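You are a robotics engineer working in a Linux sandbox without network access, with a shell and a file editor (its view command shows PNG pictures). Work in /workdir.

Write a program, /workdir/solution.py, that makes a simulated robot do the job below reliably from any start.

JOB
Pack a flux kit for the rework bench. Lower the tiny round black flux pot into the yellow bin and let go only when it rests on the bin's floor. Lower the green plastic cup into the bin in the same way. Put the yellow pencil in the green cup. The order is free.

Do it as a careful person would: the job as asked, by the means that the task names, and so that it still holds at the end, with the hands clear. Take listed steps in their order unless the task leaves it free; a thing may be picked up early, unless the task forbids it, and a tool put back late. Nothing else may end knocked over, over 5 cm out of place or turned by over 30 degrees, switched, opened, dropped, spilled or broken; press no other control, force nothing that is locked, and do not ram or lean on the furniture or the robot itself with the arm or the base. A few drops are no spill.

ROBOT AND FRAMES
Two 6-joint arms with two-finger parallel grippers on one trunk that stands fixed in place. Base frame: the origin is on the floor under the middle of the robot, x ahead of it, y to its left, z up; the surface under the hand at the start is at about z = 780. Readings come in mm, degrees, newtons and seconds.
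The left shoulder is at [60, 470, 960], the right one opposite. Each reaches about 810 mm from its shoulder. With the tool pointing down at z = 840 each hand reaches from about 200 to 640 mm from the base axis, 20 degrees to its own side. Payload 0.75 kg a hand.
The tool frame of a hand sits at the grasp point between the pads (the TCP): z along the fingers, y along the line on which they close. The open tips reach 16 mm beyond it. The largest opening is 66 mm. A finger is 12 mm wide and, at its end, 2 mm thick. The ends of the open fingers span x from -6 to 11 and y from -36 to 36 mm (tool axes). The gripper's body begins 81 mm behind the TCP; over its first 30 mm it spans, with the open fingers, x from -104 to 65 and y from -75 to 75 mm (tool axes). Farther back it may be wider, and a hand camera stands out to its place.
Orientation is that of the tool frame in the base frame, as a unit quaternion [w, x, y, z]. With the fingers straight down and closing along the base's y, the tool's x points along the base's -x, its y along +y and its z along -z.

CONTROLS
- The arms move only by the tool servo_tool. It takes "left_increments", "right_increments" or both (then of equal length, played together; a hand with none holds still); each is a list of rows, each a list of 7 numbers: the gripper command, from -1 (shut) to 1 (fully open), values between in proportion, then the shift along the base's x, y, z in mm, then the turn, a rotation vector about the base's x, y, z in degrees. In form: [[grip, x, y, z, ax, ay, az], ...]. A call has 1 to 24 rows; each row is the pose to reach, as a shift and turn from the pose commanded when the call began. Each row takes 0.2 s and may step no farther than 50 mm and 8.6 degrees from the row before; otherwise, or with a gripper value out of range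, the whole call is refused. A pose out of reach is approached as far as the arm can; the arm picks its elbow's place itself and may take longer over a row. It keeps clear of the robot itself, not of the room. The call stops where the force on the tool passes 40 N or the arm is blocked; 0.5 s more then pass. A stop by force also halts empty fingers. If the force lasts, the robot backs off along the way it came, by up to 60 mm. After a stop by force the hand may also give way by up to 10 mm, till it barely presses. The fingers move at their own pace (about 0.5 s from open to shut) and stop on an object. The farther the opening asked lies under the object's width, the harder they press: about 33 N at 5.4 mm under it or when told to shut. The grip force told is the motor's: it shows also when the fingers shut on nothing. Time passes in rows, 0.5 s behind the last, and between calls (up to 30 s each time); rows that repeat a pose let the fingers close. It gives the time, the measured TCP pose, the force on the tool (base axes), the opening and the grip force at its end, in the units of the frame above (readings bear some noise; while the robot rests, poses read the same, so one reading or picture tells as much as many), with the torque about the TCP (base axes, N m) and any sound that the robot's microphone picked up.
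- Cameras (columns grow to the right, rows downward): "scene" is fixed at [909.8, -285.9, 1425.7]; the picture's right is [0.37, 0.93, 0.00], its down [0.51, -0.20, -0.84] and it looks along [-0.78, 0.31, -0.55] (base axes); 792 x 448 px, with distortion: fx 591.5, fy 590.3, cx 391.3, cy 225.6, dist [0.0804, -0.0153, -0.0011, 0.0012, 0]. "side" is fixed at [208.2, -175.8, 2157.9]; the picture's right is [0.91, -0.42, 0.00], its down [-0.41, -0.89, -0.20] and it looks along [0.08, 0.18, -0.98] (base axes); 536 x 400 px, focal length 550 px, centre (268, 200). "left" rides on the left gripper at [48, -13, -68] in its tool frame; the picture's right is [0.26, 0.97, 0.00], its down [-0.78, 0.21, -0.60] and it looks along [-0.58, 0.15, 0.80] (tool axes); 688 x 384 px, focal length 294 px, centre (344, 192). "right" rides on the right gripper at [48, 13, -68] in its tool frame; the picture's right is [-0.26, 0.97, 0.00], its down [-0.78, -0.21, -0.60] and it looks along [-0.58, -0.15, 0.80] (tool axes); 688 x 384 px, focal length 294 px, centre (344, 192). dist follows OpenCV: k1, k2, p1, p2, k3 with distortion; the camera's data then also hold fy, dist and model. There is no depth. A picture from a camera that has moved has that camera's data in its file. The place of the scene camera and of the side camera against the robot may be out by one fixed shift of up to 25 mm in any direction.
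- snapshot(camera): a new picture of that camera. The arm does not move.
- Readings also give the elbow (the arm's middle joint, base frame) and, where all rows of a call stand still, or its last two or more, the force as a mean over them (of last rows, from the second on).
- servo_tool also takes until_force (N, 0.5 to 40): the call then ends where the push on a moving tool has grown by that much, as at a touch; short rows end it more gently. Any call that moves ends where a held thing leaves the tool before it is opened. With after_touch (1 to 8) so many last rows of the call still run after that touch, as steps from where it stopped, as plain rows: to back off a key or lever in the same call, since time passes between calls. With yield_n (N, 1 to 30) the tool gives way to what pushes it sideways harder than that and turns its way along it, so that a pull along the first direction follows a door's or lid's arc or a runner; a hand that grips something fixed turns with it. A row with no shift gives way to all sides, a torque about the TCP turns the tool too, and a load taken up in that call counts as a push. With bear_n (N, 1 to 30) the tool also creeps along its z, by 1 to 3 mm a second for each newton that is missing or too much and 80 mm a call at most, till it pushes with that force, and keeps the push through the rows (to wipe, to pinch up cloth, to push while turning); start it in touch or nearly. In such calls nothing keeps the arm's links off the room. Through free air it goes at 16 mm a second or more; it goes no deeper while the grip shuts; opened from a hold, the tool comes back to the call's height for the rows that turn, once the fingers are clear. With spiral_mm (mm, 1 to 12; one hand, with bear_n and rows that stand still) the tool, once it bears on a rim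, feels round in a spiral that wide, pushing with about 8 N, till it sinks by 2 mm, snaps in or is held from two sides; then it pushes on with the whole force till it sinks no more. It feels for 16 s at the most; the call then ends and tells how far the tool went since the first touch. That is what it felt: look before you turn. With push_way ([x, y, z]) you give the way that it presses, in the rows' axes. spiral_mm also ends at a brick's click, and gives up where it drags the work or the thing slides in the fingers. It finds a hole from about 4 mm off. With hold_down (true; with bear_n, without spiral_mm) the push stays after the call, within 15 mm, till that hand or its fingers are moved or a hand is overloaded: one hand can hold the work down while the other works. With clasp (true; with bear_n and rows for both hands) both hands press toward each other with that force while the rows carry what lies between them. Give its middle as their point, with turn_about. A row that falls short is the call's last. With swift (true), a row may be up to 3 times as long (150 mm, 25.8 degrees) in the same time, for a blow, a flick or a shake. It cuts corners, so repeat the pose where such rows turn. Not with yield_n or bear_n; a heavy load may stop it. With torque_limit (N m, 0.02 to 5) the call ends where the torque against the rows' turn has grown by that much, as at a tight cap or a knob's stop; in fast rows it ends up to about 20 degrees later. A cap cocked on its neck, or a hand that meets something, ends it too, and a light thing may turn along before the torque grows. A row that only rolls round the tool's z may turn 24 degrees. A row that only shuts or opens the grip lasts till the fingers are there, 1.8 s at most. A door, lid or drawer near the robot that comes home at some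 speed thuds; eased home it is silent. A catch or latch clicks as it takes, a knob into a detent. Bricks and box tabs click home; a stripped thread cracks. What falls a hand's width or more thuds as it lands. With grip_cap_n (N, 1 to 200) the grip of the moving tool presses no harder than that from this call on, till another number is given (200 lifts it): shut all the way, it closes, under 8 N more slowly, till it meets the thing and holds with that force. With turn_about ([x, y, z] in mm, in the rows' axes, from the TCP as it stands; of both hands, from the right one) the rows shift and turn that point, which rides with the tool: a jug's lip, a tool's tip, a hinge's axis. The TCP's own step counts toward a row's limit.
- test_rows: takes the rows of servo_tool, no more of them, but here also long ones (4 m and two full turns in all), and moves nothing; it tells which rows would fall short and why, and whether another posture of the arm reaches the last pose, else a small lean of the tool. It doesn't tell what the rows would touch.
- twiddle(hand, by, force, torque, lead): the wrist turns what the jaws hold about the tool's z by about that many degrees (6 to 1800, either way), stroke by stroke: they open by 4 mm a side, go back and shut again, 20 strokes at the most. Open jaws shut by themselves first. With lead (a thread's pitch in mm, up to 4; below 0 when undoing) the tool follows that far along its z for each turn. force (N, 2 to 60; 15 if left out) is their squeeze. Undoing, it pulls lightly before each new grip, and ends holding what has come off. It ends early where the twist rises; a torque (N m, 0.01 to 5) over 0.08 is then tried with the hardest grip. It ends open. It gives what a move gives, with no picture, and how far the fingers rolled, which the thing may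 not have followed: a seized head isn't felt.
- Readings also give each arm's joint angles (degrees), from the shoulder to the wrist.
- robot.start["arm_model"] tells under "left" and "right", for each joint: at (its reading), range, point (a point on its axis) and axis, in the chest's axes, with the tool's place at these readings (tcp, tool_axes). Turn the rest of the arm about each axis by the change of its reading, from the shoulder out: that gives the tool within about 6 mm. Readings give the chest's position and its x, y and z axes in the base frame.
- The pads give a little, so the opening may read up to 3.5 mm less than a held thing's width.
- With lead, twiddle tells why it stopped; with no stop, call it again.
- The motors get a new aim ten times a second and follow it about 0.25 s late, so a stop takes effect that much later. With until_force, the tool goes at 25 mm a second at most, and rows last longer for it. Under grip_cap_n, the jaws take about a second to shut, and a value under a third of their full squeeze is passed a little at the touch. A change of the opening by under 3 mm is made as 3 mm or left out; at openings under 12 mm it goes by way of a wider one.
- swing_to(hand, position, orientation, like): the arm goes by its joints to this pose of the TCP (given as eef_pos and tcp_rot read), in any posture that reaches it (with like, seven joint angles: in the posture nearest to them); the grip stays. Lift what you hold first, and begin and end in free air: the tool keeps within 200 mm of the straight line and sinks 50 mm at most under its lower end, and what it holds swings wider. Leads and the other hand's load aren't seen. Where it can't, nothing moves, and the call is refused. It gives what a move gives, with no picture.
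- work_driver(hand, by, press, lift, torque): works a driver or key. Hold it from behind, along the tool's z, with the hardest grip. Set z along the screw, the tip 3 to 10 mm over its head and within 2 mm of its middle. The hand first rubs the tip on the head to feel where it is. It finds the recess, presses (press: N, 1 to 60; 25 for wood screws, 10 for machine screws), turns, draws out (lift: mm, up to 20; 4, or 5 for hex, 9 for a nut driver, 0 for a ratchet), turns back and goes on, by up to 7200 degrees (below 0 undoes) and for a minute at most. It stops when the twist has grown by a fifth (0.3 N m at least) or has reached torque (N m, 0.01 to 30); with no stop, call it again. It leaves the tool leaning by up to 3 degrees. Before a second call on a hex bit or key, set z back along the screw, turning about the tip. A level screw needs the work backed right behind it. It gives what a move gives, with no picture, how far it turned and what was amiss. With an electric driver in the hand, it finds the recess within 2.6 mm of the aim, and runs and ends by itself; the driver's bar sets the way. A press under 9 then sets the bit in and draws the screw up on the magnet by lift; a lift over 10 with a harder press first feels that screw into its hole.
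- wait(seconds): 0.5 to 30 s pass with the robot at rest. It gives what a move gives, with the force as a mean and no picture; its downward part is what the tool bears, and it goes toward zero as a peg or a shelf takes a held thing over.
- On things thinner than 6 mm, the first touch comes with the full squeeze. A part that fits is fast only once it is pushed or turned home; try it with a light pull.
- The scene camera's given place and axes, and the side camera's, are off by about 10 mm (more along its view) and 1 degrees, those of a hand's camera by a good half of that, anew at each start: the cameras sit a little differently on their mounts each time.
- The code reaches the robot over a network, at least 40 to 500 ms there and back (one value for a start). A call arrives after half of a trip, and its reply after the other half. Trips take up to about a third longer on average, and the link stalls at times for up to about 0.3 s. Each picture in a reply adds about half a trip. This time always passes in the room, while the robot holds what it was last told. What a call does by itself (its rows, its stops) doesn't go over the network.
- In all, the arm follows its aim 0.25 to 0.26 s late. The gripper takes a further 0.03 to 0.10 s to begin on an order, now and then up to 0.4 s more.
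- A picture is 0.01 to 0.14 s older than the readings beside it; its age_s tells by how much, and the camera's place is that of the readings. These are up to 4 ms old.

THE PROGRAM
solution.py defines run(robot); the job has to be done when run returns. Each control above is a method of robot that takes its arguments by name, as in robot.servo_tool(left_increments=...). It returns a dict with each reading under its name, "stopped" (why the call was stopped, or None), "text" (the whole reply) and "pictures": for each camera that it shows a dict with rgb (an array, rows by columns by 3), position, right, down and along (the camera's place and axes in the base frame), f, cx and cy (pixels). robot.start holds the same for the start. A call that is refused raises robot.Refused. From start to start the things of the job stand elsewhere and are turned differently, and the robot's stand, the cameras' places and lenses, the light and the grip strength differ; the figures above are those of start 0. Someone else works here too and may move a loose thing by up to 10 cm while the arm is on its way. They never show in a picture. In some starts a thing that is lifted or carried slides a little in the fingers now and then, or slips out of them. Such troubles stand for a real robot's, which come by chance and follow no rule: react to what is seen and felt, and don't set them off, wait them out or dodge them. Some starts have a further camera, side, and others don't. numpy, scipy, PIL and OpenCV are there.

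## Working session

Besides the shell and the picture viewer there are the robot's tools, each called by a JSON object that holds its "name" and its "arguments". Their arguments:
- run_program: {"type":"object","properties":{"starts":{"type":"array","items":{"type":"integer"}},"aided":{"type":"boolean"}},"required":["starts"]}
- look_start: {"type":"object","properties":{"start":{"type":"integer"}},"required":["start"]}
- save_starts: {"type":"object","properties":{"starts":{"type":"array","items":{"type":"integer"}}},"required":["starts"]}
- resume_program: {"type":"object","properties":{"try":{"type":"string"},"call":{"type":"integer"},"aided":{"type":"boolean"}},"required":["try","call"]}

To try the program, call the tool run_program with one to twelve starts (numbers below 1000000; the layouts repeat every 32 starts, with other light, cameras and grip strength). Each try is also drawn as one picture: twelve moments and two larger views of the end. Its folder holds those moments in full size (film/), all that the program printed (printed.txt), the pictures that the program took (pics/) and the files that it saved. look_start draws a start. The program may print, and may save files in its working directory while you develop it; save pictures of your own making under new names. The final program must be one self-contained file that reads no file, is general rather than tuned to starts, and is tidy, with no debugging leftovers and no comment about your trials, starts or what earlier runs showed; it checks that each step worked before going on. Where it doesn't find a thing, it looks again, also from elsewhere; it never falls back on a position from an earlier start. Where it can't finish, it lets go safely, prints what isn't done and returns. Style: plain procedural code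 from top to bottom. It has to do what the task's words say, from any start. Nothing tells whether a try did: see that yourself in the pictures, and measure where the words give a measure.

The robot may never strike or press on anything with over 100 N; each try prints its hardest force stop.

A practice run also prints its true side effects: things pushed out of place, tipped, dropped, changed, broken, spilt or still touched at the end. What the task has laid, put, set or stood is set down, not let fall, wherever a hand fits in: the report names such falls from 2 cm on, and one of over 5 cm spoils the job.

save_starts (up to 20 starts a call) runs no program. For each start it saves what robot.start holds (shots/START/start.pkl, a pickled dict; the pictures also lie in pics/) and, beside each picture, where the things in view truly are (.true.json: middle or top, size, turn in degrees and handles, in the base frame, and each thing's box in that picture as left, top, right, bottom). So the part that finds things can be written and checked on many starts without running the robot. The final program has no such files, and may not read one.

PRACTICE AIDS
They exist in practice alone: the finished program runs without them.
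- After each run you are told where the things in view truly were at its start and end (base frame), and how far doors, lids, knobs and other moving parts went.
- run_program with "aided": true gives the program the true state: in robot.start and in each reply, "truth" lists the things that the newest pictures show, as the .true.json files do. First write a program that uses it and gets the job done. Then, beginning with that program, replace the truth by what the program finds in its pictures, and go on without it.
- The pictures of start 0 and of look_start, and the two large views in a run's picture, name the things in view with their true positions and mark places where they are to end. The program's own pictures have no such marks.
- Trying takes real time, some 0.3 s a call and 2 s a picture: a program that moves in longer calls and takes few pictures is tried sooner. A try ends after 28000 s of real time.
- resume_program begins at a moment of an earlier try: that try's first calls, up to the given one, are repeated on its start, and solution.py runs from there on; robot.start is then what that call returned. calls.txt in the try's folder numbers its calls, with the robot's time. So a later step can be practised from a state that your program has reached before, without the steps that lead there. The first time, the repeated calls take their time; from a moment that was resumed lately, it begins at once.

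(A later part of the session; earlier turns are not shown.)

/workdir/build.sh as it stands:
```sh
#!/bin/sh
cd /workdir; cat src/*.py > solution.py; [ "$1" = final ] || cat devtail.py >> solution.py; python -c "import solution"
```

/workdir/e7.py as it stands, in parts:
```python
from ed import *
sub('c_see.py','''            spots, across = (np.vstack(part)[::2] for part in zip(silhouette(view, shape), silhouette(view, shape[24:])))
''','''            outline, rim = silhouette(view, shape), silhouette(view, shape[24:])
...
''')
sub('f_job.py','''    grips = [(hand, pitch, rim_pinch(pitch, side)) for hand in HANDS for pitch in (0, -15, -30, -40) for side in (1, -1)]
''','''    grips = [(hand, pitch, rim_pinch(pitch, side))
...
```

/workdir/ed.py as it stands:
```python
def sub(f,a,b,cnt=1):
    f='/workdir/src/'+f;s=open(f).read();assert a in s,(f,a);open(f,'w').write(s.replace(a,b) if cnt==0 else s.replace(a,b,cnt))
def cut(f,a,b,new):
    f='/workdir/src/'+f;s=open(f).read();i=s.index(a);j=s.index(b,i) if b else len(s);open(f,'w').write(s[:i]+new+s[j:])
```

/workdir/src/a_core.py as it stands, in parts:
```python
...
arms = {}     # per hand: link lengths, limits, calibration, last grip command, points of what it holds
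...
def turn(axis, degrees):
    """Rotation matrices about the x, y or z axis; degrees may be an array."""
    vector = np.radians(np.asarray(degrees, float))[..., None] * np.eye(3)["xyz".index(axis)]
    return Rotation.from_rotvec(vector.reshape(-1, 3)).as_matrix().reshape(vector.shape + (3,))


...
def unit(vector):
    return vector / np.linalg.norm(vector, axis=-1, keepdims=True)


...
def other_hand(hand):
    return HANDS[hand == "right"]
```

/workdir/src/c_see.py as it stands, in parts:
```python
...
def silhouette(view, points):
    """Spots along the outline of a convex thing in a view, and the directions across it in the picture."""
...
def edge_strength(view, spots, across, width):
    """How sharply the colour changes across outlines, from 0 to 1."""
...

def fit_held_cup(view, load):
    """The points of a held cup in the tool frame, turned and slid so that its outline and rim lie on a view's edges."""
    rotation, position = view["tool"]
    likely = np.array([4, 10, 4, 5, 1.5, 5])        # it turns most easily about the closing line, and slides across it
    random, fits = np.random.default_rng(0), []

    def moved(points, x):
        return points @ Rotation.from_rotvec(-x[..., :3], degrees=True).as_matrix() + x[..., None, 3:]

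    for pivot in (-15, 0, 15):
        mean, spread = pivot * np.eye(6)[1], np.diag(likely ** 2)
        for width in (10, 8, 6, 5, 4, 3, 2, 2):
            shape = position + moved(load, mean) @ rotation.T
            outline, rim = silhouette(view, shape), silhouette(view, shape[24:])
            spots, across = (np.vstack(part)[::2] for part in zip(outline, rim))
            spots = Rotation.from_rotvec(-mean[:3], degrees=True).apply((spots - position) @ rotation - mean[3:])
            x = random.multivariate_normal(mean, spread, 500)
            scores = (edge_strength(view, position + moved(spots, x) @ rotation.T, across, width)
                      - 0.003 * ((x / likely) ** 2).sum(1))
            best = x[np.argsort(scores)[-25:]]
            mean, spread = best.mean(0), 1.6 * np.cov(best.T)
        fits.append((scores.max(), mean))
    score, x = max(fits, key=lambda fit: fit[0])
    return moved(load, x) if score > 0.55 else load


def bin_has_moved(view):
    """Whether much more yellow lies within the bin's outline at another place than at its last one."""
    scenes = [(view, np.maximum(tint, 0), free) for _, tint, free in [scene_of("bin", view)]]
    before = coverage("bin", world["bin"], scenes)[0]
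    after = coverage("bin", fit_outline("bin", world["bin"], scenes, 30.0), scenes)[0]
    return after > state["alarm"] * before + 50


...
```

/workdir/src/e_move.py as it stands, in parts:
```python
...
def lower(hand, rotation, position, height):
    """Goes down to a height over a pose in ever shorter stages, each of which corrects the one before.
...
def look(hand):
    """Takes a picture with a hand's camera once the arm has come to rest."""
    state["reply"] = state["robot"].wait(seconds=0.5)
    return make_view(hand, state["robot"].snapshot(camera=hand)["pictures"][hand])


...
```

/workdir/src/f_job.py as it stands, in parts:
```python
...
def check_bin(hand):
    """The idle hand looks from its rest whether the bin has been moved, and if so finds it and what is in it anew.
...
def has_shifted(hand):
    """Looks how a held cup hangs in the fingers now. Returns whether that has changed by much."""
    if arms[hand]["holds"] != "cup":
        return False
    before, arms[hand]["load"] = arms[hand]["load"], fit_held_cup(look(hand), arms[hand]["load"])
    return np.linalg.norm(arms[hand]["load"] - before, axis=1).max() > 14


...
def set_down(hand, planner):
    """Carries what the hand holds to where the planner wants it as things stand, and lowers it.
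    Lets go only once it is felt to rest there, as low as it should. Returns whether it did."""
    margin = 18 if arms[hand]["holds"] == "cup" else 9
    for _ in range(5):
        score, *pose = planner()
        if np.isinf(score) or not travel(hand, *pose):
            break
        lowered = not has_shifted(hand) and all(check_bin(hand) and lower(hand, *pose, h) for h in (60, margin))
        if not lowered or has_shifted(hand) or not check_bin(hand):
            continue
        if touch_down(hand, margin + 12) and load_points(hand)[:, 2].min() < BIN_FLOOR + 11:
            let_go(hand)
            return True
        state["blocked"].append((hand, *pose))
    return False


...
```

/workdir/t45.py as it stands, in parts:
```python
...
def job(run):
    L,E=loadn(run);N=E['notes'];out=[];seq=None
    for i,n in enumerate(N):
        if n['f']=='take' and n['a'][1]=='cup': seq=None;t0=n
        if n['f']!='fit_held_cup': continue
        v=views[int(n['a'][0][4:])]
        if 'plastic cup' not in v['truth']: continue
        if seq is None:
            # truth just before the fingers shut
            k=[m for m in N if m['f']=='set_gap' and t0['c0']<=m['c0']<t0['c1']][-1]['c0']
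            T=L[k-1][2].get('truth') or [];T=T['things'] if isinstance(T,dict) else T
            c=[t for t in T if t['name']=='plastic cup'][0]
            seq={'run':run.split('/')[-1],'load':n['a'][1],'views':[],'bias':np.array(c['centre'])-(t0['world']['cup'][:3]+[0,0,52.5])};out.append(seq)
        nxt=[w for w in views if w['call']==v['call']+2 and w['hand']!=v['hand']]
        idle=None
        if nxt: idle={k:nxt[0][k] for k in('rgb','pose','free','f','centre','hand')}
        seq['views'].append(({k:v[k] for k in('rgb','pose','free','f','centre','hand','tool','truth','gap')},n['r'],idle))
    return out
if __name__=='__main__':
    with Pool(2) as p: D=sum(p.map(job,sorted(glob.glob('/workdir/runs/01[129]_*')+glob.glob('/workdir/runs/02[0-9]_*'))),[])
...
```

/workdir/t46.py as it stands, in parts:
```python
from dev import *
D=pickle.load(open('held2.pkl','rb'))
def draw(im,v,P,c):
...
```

View /workdir/v/a.png

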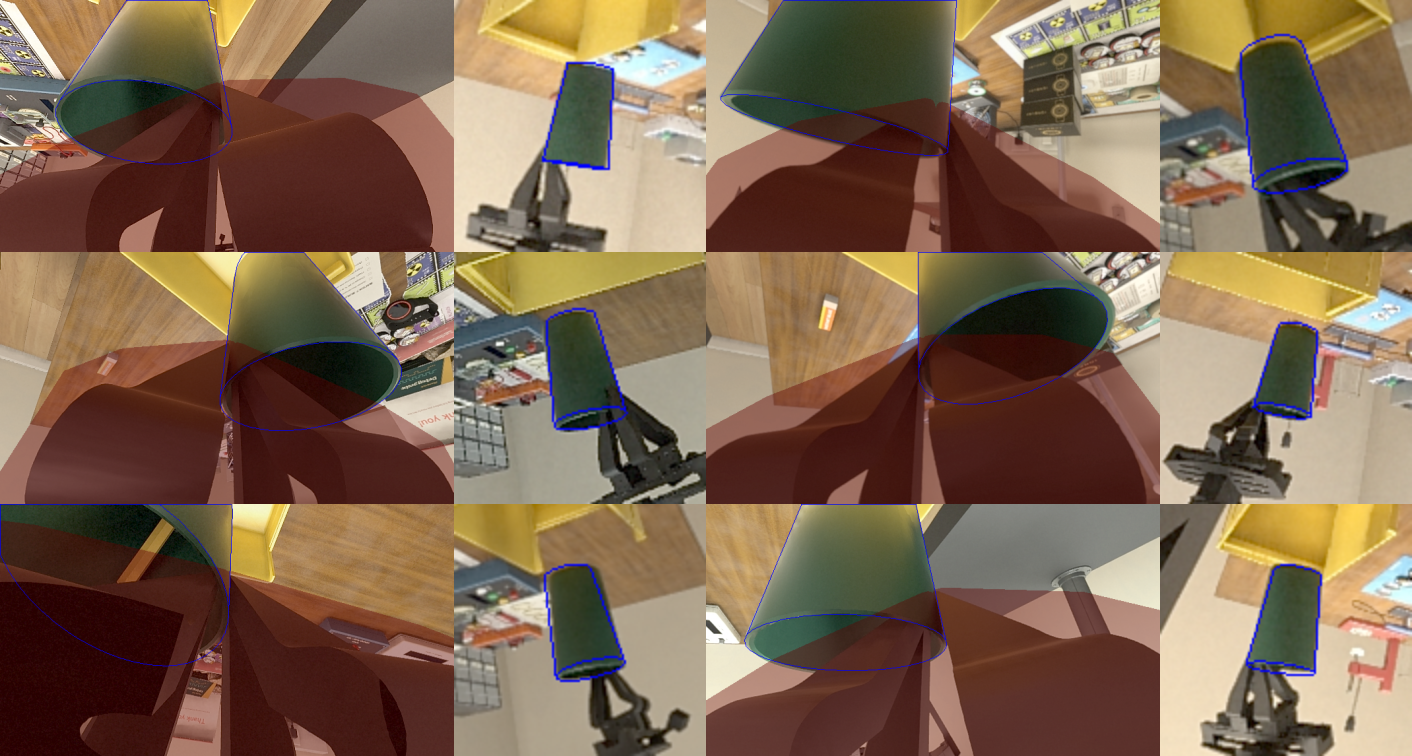

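```bash
cd /workdir && cat > t47.py <<'EOF'
from dev import *
from multiprocessing import Pool
D=pickle.load(open('held2.pkl','rb'))
def fit2(own, afar, load):
    rotation, position = own["tool"]
    likely = np.array([4, 10, 4, 5, 1.5, 5, 4, 4, 4])
    random, fits = np.random.default_rng(0), []

    def moved(points, x):
        return points @ Rotation.from_rotvec(-x[..., :3], degrees=True).as_matrix() + x[..., None, 3:6]

    def strength(view, mean, x, width):
        shape = position + moved(load, mean) @ rotation.T
        outline, rim = silhouette(view, shape), silhouette(view, shape[24:])
        spots, across = (np.vstack(part)[::2] for part in zip(outline, rim)) if view is own else outline
        spots = Rotation.from_rotvec(-mean[:3], degrees=True).apply((spots - position) @ rotation - mean[3:6])
        return edge_strength(view, position + moved(spots, x) @ rotation.T + (view is afar) * x[:, None, 6:], across, width)

    for pivot in (-15, 0, 15):
        mean, spread = pivot * np.eye(9)[1], np.diag(likely ** 2)
        for width in (10, 8, 6, 5, 4, 3, 2, 2):
            x = random.multivariate_normal(mean, spread, 600)
            a,b=strength(own, mean, x, width),strength(afar, mean, x, 0.7 + 0.35 * width)
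            scores = a+b - 0.003 * ((x / likely) ** 2).sum(1)
            best = x[np.argsort(scores)[-30:]]
            mean, spread = best.mean(0), 1.6 * np.cov(best.T)
        fits.append((scores.max(), mean,a[scores.argmax()],b[scores.argmax()]))
    score, x,a,b = max(fits, key=lambda fit: fit[0])
    return moved(load, x),a,b
def job(s):
    out=[]
    for j,(v,load,idle) in enumerate(s['views']):
        if idle is None: continue
        R,p=v['tool'];t=v['truth']['plastic cup'];o=[]
        idle=dict(idle)
        for piv in (0,-22,22):
            prior=s['load']@turn('y',piv).T
            t0=time.process_time();l,a,b=fit2(v,idle,prior);t0=time.process_time()-t0
            l1=fit_held_cup(v,prior)
            e=[]
            for q in (l,l1):
                P=p+q@R.T;mid=(P[24:].mean(0)+P[:24].mean(0))/2;ax=unit(P[24:].mean(0)-P[:24].mean(0))
                e.append(f"{np.degrees(np.arccos(ax[2])):.0f}e{np.linalg.norm(mid+s['bias']-t['centre']):.0f}")
            o.append(f"{e[0]}({a:.2f},{b:.2f}) old {e[1]}")
        out.append(f"{s['run']} z{p[2]:.0f} true {t['tilt']}: "+' | '.join(o)+f' cpu{t0:.1f}')
    return out
if __name__=='__main__':
  with Pool(2) as p:
    for o in p.imap(job,D):
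        for x in o: print(x)
EOF
python t47.py
```

```text
019_start64 z1050 true 1: 4e5(0.77,0.80) old 2e4 | 2e3(0.76,0.78) old 3e4 | 3e4(0.77,0.78) old 4e5 cpu4.2
019_start64 z1033 true 6: 5e4(0.81,0.79) old 4e5 | 4e4(0.82,0.80) old 4e4 | 4e4(0.82,0.80) old 4e5 cpu4.5
019_start64 z1035 true 7: 6e3(0.80,0.79) old 6e4 | 6e4(0.80,0.80) old 6e3 | 5e4(0.79,0.79) old 6e4 cpu4.4
019_start64 z900 true 7: 6e2(0.88,0.58) old 6e2 | 6e2(0.88,0.57) old 6e2 | 6e1(0.81,0.55) old 6e2 cpu5.4
020_start40 z1061 true 10: 8e7(0.80,0.81) old 24e48 | 8e7(0.80,0.81) old 8e7 | 8e7(0.79,0.81) old 23e47 cpu3.9
020_start40 z905 true 7: 5e6(0.87,0.73) old 5e6 | 5e6(0.87,0.73) old 5e6 | 1e18(0.65,0.78) old 1e22 cpu4.8
020_start41 z1053 true 4: 3e3(0.75,0.80) old 3e3 | 4e3(0.75,0.80) old 3e3 | 8e2(0.65,0.80) old 3e3 cpu4.9
020_start41 z902 true 2: 2e2(0.84,0.60) old 2e2 | 3e2(0.83,0.60) old 2e2 | 3e2(0.83,0.59) old 3e3 cpu5.0
020_start42 z1024 true 6: 2e5(0.75,0.70) old 2e4 | 3e4(0.71,0.70) old 4e5 | 2e5(0.75,0.70) old 2e5 cpu4.2
020_start42 z899 true 4: 2e5(0.82,0.42) old 2e5 | 44e38(0.69,0.59) old 2e5 | 2e5(0.81,0.43) old 2e5 cpu3.5
020_start43 z1056 true 6: 6e1(0.75,0.83) old 5e4 | 3e4(0.71,0.84) old 5e4 | 4e4(0.73,0.83) old 4e3 cpu5.0
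020_start43 z903 true 5: 5e2(0.85,0.38) old 3e2 | 6e2(0.85,0.39) old 5e2 | 5e2(0.86,0.39) old 3e3 cpu4.7
020_start44 z1048 true 3: 2e2(0.85,0.83) old 2e2 | 1e4(0.81,0.81) old 10e15 | 2e2(0.85,0.83) old 2e2 cpu3.5
020_start44 z896 true 2: 1e3(0.82,0.46) old 1e3 | 1e3(0.81,0.46) old 1e4 | 1e4(0.81,0.46) old 1e4 cpu5.2
020_start44 z1024 true 6: 3e3(0.75,0.79) old 2e3 | 3e3(0.74,0.78) old 2e3 | 2e3(0.75,0.78) old 2e3 cpu4.0
020_start44 z899 true 4: 2e2(0.76,0.50) old 2e3 | 2e3(0.76,0.50) old 2e3 | 2e3(0.76,0.50) old 2e3 cpu3.6
020_start45 z1069 true 9: 4e5(0.82,0.76) old 4e5 | 4e6(0.82,0.76) old 5e7 | 3e5(0.82,0.76) old 4e5 cpu4.0
020_start45 z899 true 6: 2e15(0.66,0.72) old 5e1 | 6e2(0.71,0.58) old 4e2 | 2e14(0.66,0.68) old 1e3 cpu3.9
020_start46 z1051 true 4: 3e2(0.81,0.72) old 3e2 | 3e2(0.81,0.72) old 3e3 | 3e2(0.80,0.71) old 3e2 cpu3.5
020_start46 z899 true 3: 1e2(0.85,0.50) old 1e3 | 1e3(0.85,0.49) old 1e2 | 1e2(0.85,0.47) old 1e2 cpu3.6
020_start47 z1056 true 4: 4e6(0.80,0.81) old 1e6 | 4e5(0.79,0.82) old 4e6 | 3e6(0.79,0.81) old 1e5 cpu4.1
020_start47 z904 true 1: 1e4(0.86,0.49) old 1e4 | 1e4(0.85,0.51) old 1e4 | 1e4(0.84,0.54) old 1e4 cpu3.6
020_start48 z1041 true 3: 4e5(0.83,0.85) old 6e5 | 2e6(0.83,0.83) old 5e5 | 5e5(0.84,0.84) old 7e5 cpu5.7
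020_start48 z903 true 2: 0e4(0.79,0.80) old 4e4 | 1e4(0.75,0.80) old 2e7 | 1e5(0.78,0.81) old 1e4 cpu3.3
020_start49 z1040 true 4: 1e2(0.72,0.74) old 1e2 | 2e2(0.73,0.75) old 2e3 | 1e2(0.71,0.74) old 1e2 cpu2.6
020_start49 z901 true 4: 2e2(0.87,0.60) old 1e3 | 1e3(0.87,0.58) old 2e2 | 1e2(0.84,0.58) old 1e3 cpu3.9
020_start50 z1050 true 0: 4e4(0.78,0.81) old 6e5 | 4e5(0.78,0.81) old 6e4 | 3e2(0.78,0.81) old 3e2 cpu5.5
020_start50 z1037 true 21: 22e6(0.81,0.82) old 19e9 | 22e6(0.80,0.82) old 4e28 | 23e5(0.82,0.82) old 20e8 cpu2.3
020_start50 z899 true 23: 22e5(0.81,0.78) old 20e9 | 21e6(0.81,0.76) old 4e27 | 22e5(0.80,0.77) old 22e4 cpu2.9
020_start51 z1056 true 6: 4e1(0.75,0.83) old 4e1 | 4e1(0.75,0.83) old 4e1 | 4e1(0.75,0.83) old 4e1 cpu3.1
020_start51 z901 true 4: 2e3(0.79,0.73) old 2e3 | 2e3(0.79,0.73) old 2e3 | 2e3(0.79,0.74) old 2e3 cpu1.9
```

```bash
cd /workdir && cat > e8.py <<'EOF'
from ed import *
cut('c_see.py','def fit_held_cup','def bin_has_moved','''def fit_held_cup(near, afar, load):
    """The points of a held cup in the tool frame, turned and slid so that it lies on the edges in the views of the
    hand that holds it and of the other hand. The latter view may be out by a small shift."""
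    rotation, position = near["tool"]
    likely = np.array([4, 10, 4, 5, 1.5, 5, 4, 4, 4])       # it turns most easily about the closing line
    random, fits = np.random.default_rng(0), []

    def moved(points, x):
        return points @ Rotation.from_rotvec(-x[..., :3], degrees=True).as_matrix() + x[..., None, 3:6]

    def strength(view, mean, x, width):
        shape = position + moved(load, mean) @ rotation.T
        spots, across = silhouette(view, shape)
        if view is near:
            spots, across = (np.vstack(part)[::2] for part in zip((spots, across), silhouette(view, shape[24:])))
        spots = Rotation.from_rotvec(-mean[:3], degrees=True).apply((spots - position) @ rotation - mean[3:6])
        spots = position + moved(spots, x) @ rotation.T + (view is afar) * x[:, None, 6:]
        return edge_strength(view, spots, across, width)

    for pivot in (-15, 0, 15):
        mean, spread = pivot * np.eye(9)[1], np.diag(likely ** 2)
        for width in (10, 8, 6, 5, 4, 3, 2, 2):
            x = random.multivariate_normal(mean, spread, 600)
            scores = (strength(near, mean, x, width) + strength(afar, mean, x, 0.7 + 0.35 * width)
                      - 0.003 * ((x / likely) ** 2).sum(1))
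            best = x[np.argsort(scores)[-30:]]
            mean, spread = best.mean(0), 1.6 * np.cov(best.T)
        fits.append((scores.max(), mean))
    score, x = max(fits, key=lambda fit: fit[0])
    return moved(load, x) if score > 1.25 else load


''')
sub('f_job.py','''    before, arms[hand]["load"] = arms[hand]["load"], fit_held_cup(look(hand), arms[hand]["load"])
''','''    before = arms[hand]["load"]
    arms[hand]["load"] = fit_held_cup(look(hand), look(other_hand(hand)), before)
''')
sub('f_job.py','''        lowered = not has_shifted(hand) and all(check_bin(hand) and lower(hand, *pose, h) for h in (60, margin))
        if not lowered or has_shifted(hand) or not check_bin(hand):
            continue
''','''        if has_shifted(hand) or not check_bin(hand):
            continue
        if not all(lower(hand, *pose, height) and check_bin(hand) for height in (60, margin)):
            continue
''')
EOF
python e8.py; ./build.sh; rm -rf bak/src_021; cp -r src bak/src_021
```

```text
(no output)
```

{"name": "run_program", "arguments": {"starts": [64,65,66,67,68,69,70,71,72,73,74,82], "aided": true}}

```text
start 64: the program ran to its end; ended at 657 s after 421 calls; force stops 0; side effects: none; picture: runs/021_start64/film.png
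truly, at the start (base frame, mm): flux pot middle [332.0, -262.0, 789.0], turned -106.0 degrees; parts bin middle [364.0, -55.0, 843.0], turned 160.0 degrees; plastic cup middle [385.0, 213.0, 833.0], turned 149.0 degrees; pencil middle [253.0, 332.0, 784.0], turned -85.0 degrees; build list middle [560.0, 43.0, 780.0], its own corners [[518.0, 155.0, 780.0], [489.0, -53.0, 780.0], [603.0, -69.0, 780.0], [632.0, 139.0, 780.0]], 100% lying open; glue box middle [320.0, -368.0, 789.0], turned -90.0 degrees; test jig erase button middle [584.0, 391.0, 821.0], slid to -0.0 (shut 0.0, open 2.0); test jig power switch middle [545.0, 441.0, 827.0], slid to 0.0 (shut 0.0, open 12.0)
truly, at the end (base frame, mm): flux pot middle [387.0, -63.0, 793.0], turned 87.0 degrees; parts bin middle [365.0, -50.0, 843.0], turned 160.0 degrees; plastic cup middle [368.0, 15.0, 837.0], turned -88.0 degrees; pencil middle [367.0, 15.0, 824.0], turned -11.0 degrees; glue box middle [320.0, -368.0, 789.0], turned -90.0 degrees; test jig power switch middle [545.0, 441.0, 827.0], slid to 0.0 (shut 0.0, open 12.0); case back middle [530.0, -470.0, 785.0], turned -90.0 degrees; smudged case back middle [530.0, -518.0, 785.0], turned -90.0 degrees; circuit board middle [535.0, -405.0, 790.0], turned -55.0 degrees; open watch head middle [535.0, -405.0, 789.0], turned -90.0 degrees; test jig flash button middle [584.0, 479.0, 821.0], slid to -0.0 (shut 0.0, open 2.0); test jig test button middle [584.0, 435.0, 821.0], slid to -0.0 (shut 0.0, open 2.0); circuit board middle [540.0, -350.0, 790.0], turned -90.0 degrees; test jig erase button middle [584.0, 391.0, 821.0], slid to -0.0 (shut 0.0, open 2.0); open watch head middle [540.0, -350.0, 789.0], turned -90.0 degrees
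truly, parts that move: test jig erase button slides from 0 (shut) to 2 (open) mm: -0 at the start, -0 to -0 on the way, -0 at the end; test jig power switch slides from 0 (shut) to 12 (open) mm: 0 at the start, 0 to 0 on the way, 0 at the end; test jig flash button slides from 0 (shut) to 2 (open) mm: -0 at the start, -0 to -0 on the way, -0 at the end; test jig test button slides from 0 (shut) to 2 (open) mm: -0 at the start, -0 to -0 on the way, -0 at the end; top gift box lid turns from 0 (shut) to 150 (open) degrees: -0 at the start, -0 to -0 on the way, -0 at the end; middle gift box lid turns from 0 (shut) to 150 (open) degrees: -0 at the start, -0 to -0 on the way, -0 at the end; bottom gift box lid turns from 0 (shut) to 150 (open) degrees: -0 at the start, -0 to -0 on the way, -0 at the end; test jig clamp turns from 0 (shut) to 100 (open) degrees: -0 at the start, -0 to -0 on the way, -0 at the end
The flux kit is packed.

start 65: the program ran to its end; ended at 451 s after 267 calls; force stops 0; side effects: none; picture: runs/021_start65/film.png
truly, at the start (base frame, mm): flux pot middle [505.0, -410.0, 789.0], turned 106.0 degrees; parts bin middle [372.0, -121.0, 843.0], turned -140.0 degrees; plastic cup middle [389.0, 97.0, 833.0], turned 180.0 degrees; pencil middle [355.0, 288.0, 784.0], turned -123.0 degrees; glue box middle [370.0, -418.0, 789.0], turned -90.0 degrees
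truly, at the end (base frame, mm): flux pot middle [399.0, -102.0, 793.0], turned -180.0 degrees; parts bin middle [372.0, -121.0, 843.0], turned -140.0 degrees; plastic cup middle [320.0, -88.0, 837.0], turned -50.0 degrees; pencil middle [317.0, -90.0, 824.0], turned 122.0 degrees; glue box middle [370.0, -418.0, 789.0], turned -90.0 degrees
truly, parts that move: top gift box lid turns from 0 (shut) to 150 (open) degrees: -0 at the start, -0 to -0 on the way, -0 at the end; test jig power switch slides from 0 (shut) to 12 (open) mm: 0 at the start, 0 to 0 on the way, 0 at the end; middle gift box lid turns from 0 (shut) to 150 (open) degrees: -0 at the start, -0 to -0 on the way, -0 at the end; bottom gift box lid turns from 0 (shut) to 150 (open) degrees: -0 at the start, -0 to -0 on the way, -0 at the end; test jig test button slides from 0 (shut) to 2 (open) mm: -0 at the start, -0 to -0 on the way, -0 at the end; test jig erase button slides from 0 (shut) to 2 (open) mm: -0 at the start, -0 to -0 on the way, -0 at the end; test jig flash button slides from 0 (shut) to 2 (open) mm: -0 at the start, -0 to -0 on the way, -0 at the end; test jig clamp turns from 0 (shut) to 100 (open) degrees: -0 at the start, -0 to -0 on the way, -0 at the end
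The flux kit is packed.

start 66: the program ran to its end; ended at 451 s after 265 calls; force stops 0; side effects: none; picture: runs/021_start66/film.png
truly, at the start (base frame, mm): flux pot middle [331.0, -246.0, 789.0], turned 135.0 degrees; parts bin middle [366.0, -83.0, 843.0], turned 107.0 degrees; plastic cup middle [406.0, 77.0, 833.0], turned -1.0 degrees; pencil middle [378.0, 248.0, 784.0], turned -94.0 degrees; glue box middle [370.0, -418.0, 789.0], turned -90.0 degrees
truly, at the end (base frame, mm): flux pot middle [378.0, -131.0, 793.0], turned -81.0 degrees; parts bin middle [366.0, -83.0, 843.0], turned 107.0 degrees; plastic cup middle [424.0, -73.0, 837.0], turned -6.0 degrees; pencil middle [425.0, -72.0, 824.0], turned 172.0 degrees; glue box middle [370.0, -418.0, 789.0], turned -90.0 degrees
truly, parts that move: test jig power switch slides from 0 (shut) to 12 (open) mm: 0 at the start, 0 to 0 on the way, 0 at the end; top gift box lid turns from 0 (shut) to 150 (open) degrees: -0 at the start, -0 to -0 on the way, -0 at the end; bottom gift box lid turns from 0 (shut) to 150 (open) degrees: -0 at the start, -0 to -0 on the way, -0 at the end; test jig test button slides from 0 (shut) to 2 (open) mm: -0 at the start, -0 to -0 on the way, -0 at the end; test jig erase button slides from 0 (shut) to 2 (open) mm: -0 at the start, -0 to -0 on the way, -0 at the end; test jig flash button slides from 0 (shut) to 2 (open) mm: -0 at the start, -0 to -0 on the way, -0 at the end; test jig clamp turns from 0 (shut) to 100 (open) degrees: -0 at the start, -0 to -0 on the way, -0 at the end; charger power switch slides from 0 (shut) to 12 (open) mm: 0 at the start, 0 to 0 on the way, 0 at the end
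The flux kit is packed.

start 67: the program ran to its end; ended at 449 s after 290 calls; force stops 0; side effects: none; picture: runs/021_start67/film.png
truly, at the start (base frame, mm): flux pot middle [320.0, -306.0, 789.0], turned 156.0 degrees; parts bin middle [415.0, -122.0, 843.0], turned 159.0 degrees; plastic cup middle [438.0, 100.0, 833.0], turned 49.0 degrees; pencil middle [303.0, 350.0, 784.0], turned 57.0 degrees
truly, at the end (base frame, mm): flux pot middle [439.0, -140.0, 793.0], turned -153.0 degrees; parts bin middle [415.0, -122.0, 843.0], turned 159.0 degrees; plastic cup middle [440.0, -71.0, 837.0], turned 91.0 degrees; pencil middle [453.0, -81.0, 831.0], turned -47.0 degrees; glue box middle [370.0, -418.0, 789.0], turned -90.0 degrees; test jig power switch middle [595.0, 391.0, 827.0], slid to 0.0 (shut 0.0, open 12.0)
truly, parts that move: test jig power switch slides from 0 (shut) to 12 (open) mm: 0 at the start, 0 to 0 on the way, 0 at the end; top gift box lid turns from 0 (shut) to 150 (open) degrees: -0 at the start, -0 to -0 on the way, -0 at the end; middle gift box lid turns from 0 (shut) to 150 (open) degrees: -0 at the start, -0 to -0 on the way, -0 at the end; bottom gift box lid turns from 0 (shut) to 150 (open) degrees: -0 at the start, -0 to -0 on the way, -0 at the end; test jig test button slides from 0 (shut) to 2 (open) mm: -0 at the start, -0 to -0 on the way, -0 at the end; test jig erase button slides from 0 (shut) to 2 (open) mm: -0 at the start, -0 to -0 on the way, -0 at the end; test jig flash button slides from 0 (shut) to 2 (open) mm: -0 at the start, -0 to -0 on the way, -0 at the end; test jig clamp turns from 0 (shut) to 100 (open) degrees: -0 at the start, -0 to -0 on the way, -0 at the end
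The flux kit is packed.

start 68: the program ran to its end; ended at 440 s after 282 calls; force stops 0; side effects: none; picture: runs/021_start68/film.png
truly, at the start (base frame, mm): flux pot middle [361.0, -214.0, 789.0], turned 133.0 degrees; parts bin middle [447.0, -23.0, 843.0], turned -88.0 degrees; plastic cup middle [404.0, 150.0, 833.0], turned -63.0 degrees; pencil middle [369.0, 305.0, 784.0], turned -54.0 degrees; glue box middle [420.0, -368.0, 789.0], turned -90.0 degrees
truly, at the end (base frame, mm): flux pot middle [432.0, 21.0, 793.0], turned 82.0 degrees; parts bin middle [447.0, -23.0, 843.0], turned -88.0 degrees; plastic cup middle [464.0, -41.0, 837.0], turned -9.0 degrees; pencil middle [462.0, -38.0, 824.0], turned 32.0 degrees; glue box middle [420.0, -368.0, 789.0], turned -90.0 degrees
truly, parts that move: top gift box lid turns from 0 (shut) to 150 (open) degrees: -0 at the start, -0 to -0 on the way, -0 at the end; middle gift box lid turns from 0 (shut) to 150 (open) degrees: -0 at the start, -0 to -0 on the way, -0 at the end; test jig power switch slides from 0 (shut) to 12 (open) mm: 0 at the start, 0 to 0 on the way, 0 at the end; test jig erase button slides from 0 (shut) to 2 (open) mm: -0 at the start, -0 to -0 on the way, -0 at the end; test jig test button slides from 0 (shut) to 2 (open) mm: -0 at the start, -0 to -0 on the way, -0 at the end; test jig flash button slides from 0 (shut) to 2 (open) mm: -0 at the start, -0 to -0 on the way, -0 at the end; test jig clamp turns from 0 (shut) to 100 (open) degrees: -0 at the start, -0 to -0 on the way, -0 at the end; first part of the stud strap turns from -40 (shut) to 40 (open) degrees: -0.3 at the start, -0.3 to -0.3 on the way, -0.3 at the end
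The flux kit is packed.

start 69: the program ran to its end; ended at 440 s after 283 calls; force stops 0; side effects: none; picture: runs/021_start69/film.png
truly, at the start (base frame, mm): flux pot middle [456.0, -379.0, 789.0], turned -22.0 degrees; parts bin middle [355.0, -133.0, 843.0], turned -173.0 degrees; plastic cup middle [350.0, 90.0, 833.0], turned -20.0 degrees; pencil middle [256.0, 325.0, 784.0], turned 137.0 degrees; glue box middle [320.0, -418.0, 789.0], turned -90.0 degrees; build list middle [560.0, -7.0, 780.0], its own corners [[518.0, 105.0, 780.0], [489.0, -103.0, 780.0], [603.0, -119.0, 780.0], [632.0, 89.0, 780.0]], 100% lying open; antistatic brush middle [569.0, -325.0, 786.0], turned 0.0 degrees; top gift box lid middle [732.0, -195.0, 945.0], turned to -0.0 degrees (shut 0.0, open 150.0); circuit board middle [540.0, -400.0, 790.0], turned -90.0 degrees; open watch head middle [540.0, -400.0, 789.0], turned -90.0 degrees; top gift box middle [735.0, -196.0, 918.0], turned -96.0 degrees
truly, at the end (base frame, mm): flux pot middle [385.0, -133.0, 793.0], turned -149.0 degrees; parts bin middle [355.0, -133.0, 843.0], turned -173.0 degrees; plastic cup middle [356.0, -77.0, 837.0], turned 60.0 degrees; pencil middle [354.0, -81.0, 824.0], turned 146.0 degrees; glue box middle [320.0, -418.0, 789.0], turned -90.0 degrees; circuit board middle [535.0, -455.0, 790.0], turned -55.0 degrees; open watch head middle [535.0, -455.0, 789.0], turned -90.0 degrees; case back middle [530.0, -520.0, 785.0], turned -90.0 degrees; test jig power switch middle [545.0, 391.0, 827.0], slid to 0.0 (shut 0.0, open 12.0); circuit board middle [540.0, -400.0, 790.0], turned -90.0 degrees; open watch head middle [540.0, -400.0, 789.0], turned -90.0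 degrees; smudged case back middle [530.0, -568.0, 785.0], turned -90.0 degrees; test jig flash button middle [584.0, 429.0, 821.0], slid to -0.0 (shut 0.0, open 2.0); soldering mat middle [585.0, -475.0, 782.0], turned -90.0 degrees; test jig test button middle [584.0, 385.0, 821.0], slid to -0.0 (shut 0.0, open 2.0)
truly, parts that move: top gift box lid turns from 0 (shut) to 150 (open) degrees: -0 at the start, -0 to -0 on the way, -0 at the end; middle gift box lid turns from 0 (shut) to 150 (open) degrees: -0 at the start, -0 to -0 on the way, -0 at the end; bottom gift box lid turns from 0 (shut) to 150 (open) degrees: -0 at the start, -0 to -0 on the way, -0 at the end; first part of the holed strap turns from -40 (shut) to 40 (open) degrees: 0.3 at the start, 0.3 to 0.3 on the way, 0.3 at the end; test jig power switch slides from 0 (shut) to 12 (open) mm: 0 at the start, 0 to 0 on the way, 0 at the end; test jig erase button slides from 0 (shut) to 2 (open) mm: -0 at the start, -0 to -0 on the way, -0 at the end; test jig test button slides from 0 (shut) to 2 (open) mm: -0 at the start, -0 to -0 on the way, -0 at the end; test jig flash button slides from 0 (shut) to 2 (open) mm: -0 at the start, -0 to -0 on the way, -0 at the end
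The flux kit is packed.

start 70: the program ran to its end; ended at 437 s after 319 calls; force stops 0; side effects: none; picture: runs/021_start70/film.png
truly, at the start (base frame, mm): flux pot middle [313.0, -256.0, 789.0], turned -45.0 degrees; parts bin middle [304.0, -102.0, 843.0], turned -1.0 degrees; plastic cup middle [292.0, 91.0, 833.0], turned 44.0 degrees; pencil middle [250.0, 331.0, 784.0], turned 112.0 degrees; build list middle [560.0, -57.0, 780.0], its own corners [[518.0, 55.0, 780.0], [489.0, -153.0, 780.0], [603.0, -169.0, 780.0], [632.0, 39.0, 780.0]], 100% lying open
truly, at the end (base frame, mm): flux pot middle [347.0, -119.0, 793.0], turned -151.0 degrees; parts bin middle [304.0, -102.0, 843.0], turned -1.0 degrees; plastic cup middle [316.0, -55.0, 837.0], turned 116.0 degrees; pencil middle [317.0, -56.0, 824.0], turned 116.0 degrees; glue box middle [320.0, -468.0, 789.0], turned -90.0 degrees; test jig power switch middle [545.0, 341.0, 827.0], slid to 0.0 (shut 0.0, open 12.0); circuit board middle [535.0, -505.0, 790.0], turned -55.0 degrees; circuit board middle [540.0, -450.0, 790.0], turned -90.0 degrees; open watch head middle [535.0, -505.0, 789.0], turned -90.0 degrees; open watch head middle [540.0, -450.0, 789.0], turned -90.0 degrees; test jig flash button middle [584.0, 379.0, 821.0], slid to -0.0 (shut 0.0, open 2.0); case back middle [530.0, -570.0, 785.0], turned -90.0 degrees; charger middle [565.0, 565.0, 797.0], turned -90.0 degrees; test jig test button middle [584.0, 335.0, 821.0], slid to -0.0 (shut 0.0, open 2.0)
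truly, parts that move: test jig power switch slides from 0 (shut) to 12 (open) mm: 0 at the start, 0 to 0 on the way, 0 at the end; test jig flash button slides from 0 (shut) to 2 (open) mm: -0 at the start, -0 to -0 on the way, -0 at the end; top gift box lid turns from 0 (shut) to 150 (open) degrees: -0 at the start, -0 to -0 on the way, -0 at the end; bottom gift box lid turns from 0 (shut) to 150 (open) degrees: -0 at the start, -0 to -0 on the way, -0 at the end; first part of the holed strap turns from -40 (shut) to 40 (open) degrees: 0.3 at the start, 0.3 to 0.3 on the way, 0.3 at the end; first part of the stud strap turns from -40 (shut) to 40 (open) degrees: -0.3 at the start, -0.3 to -0.3 on the way, -0.3 at the end; middle gift box lid turns from 0 (shut) to 150 (open) degrees: -0 at the start, -0 to -0 on the way, -0 at the end; test jig test button slides from 0 (shut) to 2 (open) mm: -0 at the start, -0 to -0 on the way, -0 at the end
The flux kit is packed.

start 71: the program ran to its end; ended at 443 s after 297 calls; force stops 0; side effects: none; picture: runs/021_start71/film.png
truly, at the start (base frame, mm): flux pot middle [454.0, -302.0, 789.0], turned -141.0 degrees; parts bin middle [409.0, -85.0, 843.0], turned -8.0 degrees; plastic cup middle [358.0, 148.0, 833.0], turned -63.0 degrees; pencil middle [470.0, 269.0, 784.0], turned -128.0 degrees
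truly, at the end (base frame, mm): flux pot middle [438.0, -108.0, 793.0], turned -71.0 degrees; parts bin middle [409.0, -85.0, 843.0], turned -8.0 degrees; plastic cup middle [414.0, -40.0, 837.0], turned -10.0 degrees; pencil middle [415.0, -42.0, 824.0], turned 22.0 degrees; glue box middle [370.0, -418.0, 789.0], turned -90.0 degrees; test jig power switch middle [595.0, 391.0, 827.0], slid to 0.0 (shut 0.0, open 12.0)
truly, parts that move: test jig power switch slides from 0 (shut) to 12 (open) mm: 0 at the start, 0 to 0 on the way, 0 at the end; top gift box lid turns from 0 (shut) to 150 (open) degrees: -0 at the start, -0 to -0 on the way, -0 at the end; middle gift box lid turns from 0 (shut) to 150 (open) degrees: -0 at the start, -0 to -0 on the way, -0 at the end; bottom gift box lid turns from 0 (shut) to 150 (open) degrees: -0 at the start, -0 to -0 on the way, -0 at the end; test jig test button slides from 0 (shut) to 2 (open) mm: -0 at the start, -0 to -0 on the way, -0 at the end; test jig erase button slides from 0 (shut) to 2 (open) mm: -0 at the start, -0 to -0 on the way, -0 at the end; test jig flash button slides from 0 (shut) to 2 (open) mm: -0 at the start, -0 to -0 on the way, -0 at the end; test jig clamp turns from 0 (shut) to 100 (open) degrees: -0 at the start, -0 to -0 on the way, -0 at the end
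The flux kit is packed.

start 72: the program ran to its end; ended at 585 s after 365 calls; force stops 0; side effects: none; picture: runs/021_start72/film.png
truly, at the start (base frame, mm): flux pot middle [388.0, -273.0, 789.0], turned 138.0 degrees; parts bin middle [426.0, -96.0, 843.0], turned 170.0 degrees; plastic cup middle [370.0, 156.0, 833.0], turned 65.0 degrees; pencil middle [480.0, 226.0, 784.0], turned -36.0 degrees
truly, at the end (base frame, mm): flux pot middle [459.0, -106.0, 793.0], turned 12.0 degrees; parts bin middle [426.0, -96.0, 843.0], turned 170.0 degrees; plastic cup middle [440.0, -43.0, 837.0], turned 113.0 degrees; pencil middle [440.0, -43.0, 824.0], turned -93.0 degrees; glue box middle [420.0, -418.0, 789.0], turned -90.0 degrees
truly, parts that move: top gift box lid turns from 0 (shut) to 150 (open) degrees: -0 at the start, -0 to -0 on the way, -0 at the end; middle gift box lid turns from 0 (shut) to 150 (open) degrees: -0 at the start, -0 to -0 on the way, -0 at the end; test jig test button slides from 0 (shut) to 2 (open) mm: -0 at the start, -0 to -0 on the way, -0 at the end; test jig erase button slides from 0 (shut) to 2 (open) mm: -0 at the start, -0 to -0 on the way, -0 at the end; test jig flash button slides from 0 (shut) to 2 (open) mm: -0 at the start, -0 to -0 on the way, -0 at the end; test jig clamp turns from 0 (shut) to 100 (open) degrees: -0 at the start, -0 to -0 on the way, -0 at the end; test jig power switch slides from 0 (shut) to 12 (open) mm: 0 at the start, 0 to 0 on the way, 0 at the end; third part of the stud strap turns from -40 (shut) to 40 (open) degrees: 0.1 at the start, 0.1 to 0.1 on the way, 0.1 at the end
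The flux kit is packed.

start 73: the program ran to its end; ended at 443 s after 266 calls; force stops 0; side effects: none; picture: runs/021_start73/film.png
truly, at the start (base frame, mm): flux pot middle [336.0, -320.0, 789.0], turned -13.0 degrees; parts bin middle [372.0, -111.0, 843.0], turned 19.0 degrees; plastic cup middle [464.0, 248.0, 833.0], turned 65.0 degrees; pencil middle [321.0, 217.0, 784.0], turned -108.0 degrees; test jig power switch middle [595.0, 391.0, 827.0], slid to 0.0 (shut 0.0, open 12.0)
truly, at the end (base frame, mm): flux pot middle [407.0, -114.0, 793.0], turned -123.0 degrees; parts bin middle [372.0, -111.0, 843.0], turned 19.0 degrees; plastic cup middle [362.0, -139.0, 837.0], turned 96.0 degrees; pencil middle [361.0, -137.0, 824.0], turned -113.0 degrees; glue box middle [370.0, -418.0, 789.0], turned -90.0 degrees; circuit board middle [585.0, -455.0, 790.0], turned -55.0 degrees
truly, parts that move: test jig power switch slides from 0 (shut) to 12 (open) mm: 0 at the start, 0 to 0 on the way, 0 at the end; top gift box lid turns from 0 (shut) to 150 (open) degrees: -0 at the start, -0 to -0 on the way, -0 at the end; middle gift box lid turns from 0 (shut) to 150 (open) degrees: -0 at the start, -0 to -0 on the way, -0 at the end; bottom gift box lid turns from 0 (shut) to 150 (open) degrees: -0 at the start, -0 to -0 on the way, -0 at the end; test jig test button slides from 0 (shut) to 2 (open) mm: -0 at the start, -0 to -0 on the way, -0 at the end; test jig erase button slides from 0 (shut) to 2 (open) mm: -0 at the start, -0 to -0 on the way, -0 at the end; test jig flash button slides from 0 (shut) to 2 (open) mm: -0 at the start, -0 to -0 on the way, -0 at the end; test jig clamp turns from 0 (shut) to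 100 (open) degrees: -0 at the start, -0 to -0 on the way, -0 at the end
The flux kit is packed.

start 74: the program ran to its end; ended at 437 s after 275 calls; force stops 0; side effects: none; picture: runs/021_start74/film.png
truly, at the start (base frame, mm): flux pot middle [254.0, -275.0, 789.0], turned -112.0 degrees; parts bin middle [322.0, -91.0, 843.0], turned 75.0 degrees; plastic cup middle [324.0, 89.0, 833.0], turned 96.0 degrees; pencil middle [353.0, 262.0, 784.0], turned -145.0 degrees; build list middle [560.0, -7.0, 780.0], its own corners [[518.0, 105.0, 780.0], [489.0, -103.0, 780.0], [603.0, -119.0, 780.0], [632.0, 89.0, 780.0]], 100% lying open; glue box middle [320.0, -418.0, 789.0], turned -90.0 degrees
truly, at the end (base frame, mm): flux pot middle [330.0, -128.0, 793.0], turned -22.0 degrees; parts bin middle [322.0, -91.0, 843.0], turned 75.0 degrees; plastic cup middle [277.0, -99.0, 837.0], turned -124.0 degrees; pencil middle [277.0, -98.0, 824.0], turned -152.0 degrees; glue box middle [320.0, -418.0, 789.0], turned -90.0 degrees; test jig power switch middle [545.0, 391.0, 827.0], slid to 0.0 (shut 0.0, open 12.0); circuit board middle [535.0, -455.0, 790.0], turned -55.0 degrees; open watch head middle [535.0, -455.0, 789.0], turned -90.0 degrees; case back middle [530.0, -520.0, 785.0], turned -90.0 degrees; circuit board middle [540.0, -400.0, 790.0], turned -90.0 degrees; open watch head middle [540.0, -400.0, 789.0], turned -90.0 degrees; smudged case back middle [530.0, -568.0, 785.0], turned -90.0 degrees; test jig flash button middle [584.0, 429.0, 821.0], slid to -0.0 (shut 0.0, open 2.0); test jig test button middle [584.0, 385.0, 821.0], slid to -0.0 (shut 0.0, open 2.0)
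truly, parts that move: test jig power switch slides from 0 (shut) to 12 (open) mm: 0 at the start, 0 to 0 on the way, 0 at the end; test jig flash button slides from 0 (shut) to 2 (open) mm: -0 at the start, -0 to -0 on the way, -0 at the end; test jig test button slides from 0 (shut) to 2 (open) mm: -0 at the start, -0 to -0 on the way, -0 at the end; test jig erase button slides from 0 (shut) to 2 (open) mm: -0 at the start, -0 to -0 on the way, -0 at the end; top gift box lid turns from 0 (shut) to 150 (open) degrees: -0 at the start, -0 to -0 on the way, -0 at the end; bottom gift box lid turns from 0 (shut) to 150 (open) degrees: -0 at the start, -0 to -0 on the way, -0 at the end; middle gift box lid turns from 0 (shut) to 150 (open) degrees: -0 at the start, -0 to -0 on the way, -0 at the end; test jig clamp turns from 0 (shut) to 100 (open) degrees: -0 at the start, -0 to -0 on the way, -0 at the end
The flux kit is packed.

start 82: the program ran to its end; ended at 493 s after 333 calls; force stops 0; side effects: none; picture: runs/021_start82/film.png
truly, at the start (base frame, mm): flux pot middle [508.0, -249.0, 789.0], turned 160.0 degrees; parts bin middle [439.0, -76.0, 843.0], turned -176.0 degrees; plastic cup middle [399.0, 235.0, 833.0], turned 17.0 degrees; pencil middle [549.0, 168.0, 784.0], turned -121.0 degrees
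truly, at the end (base frame, mm): flux pot middle [486.0, -77.0, 793.0], turned 73.0 degrees; parts bin middle [438.0, -77.0, 843.0], turned -176.0 degrees; plastic cup middle [431.0, -92.0, 837.0], turned 55.0 degrees; pencil middle [433.0, -92.0, 824.0], turned 112.0 degrees; glue box middle [420.0, -418.0, 789.0], turned -90.0 degrees
truly, parts that move: top gift box lid turns from 0 (shut) to 150 (open) degrees: -0 at the start, -0 to -0 on the way, -0 at the end; middle gift box lid turns from 0 (shut) to 150 (open) degrees: -0 at the start, -0 to -0 on the way, -0 at the end; test jig power switch slides from 0 (shut) to 12 (open) mm: 0 at the start, 0 to 0 on the way, 0 at the end; test jig test button slides from 0 (shut) to 2 (open) mm: -0 at the start, -0 to -0 on the way, -0 at the end; test jig erase button slides from 0 (shut) to 2 (open) mm: -0 at the start, -0 to -0 on the way, -0 at the end; test jig flash button slides from 0 (shut) to 2 (open) mm: -0 at the start, -0 to -0 on the way, -0 at the end; test jig clamp turns from 0 (shut) to 100 (open) degrees: -0 at the start, -0 to -0 on the way, -0 at the end; bottom gift box lid turns from 0 (shut) to 150 (open) degrees: -0 at the start, -0 to -0 on the way, -0 at the end
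The flux kit is packed.
```

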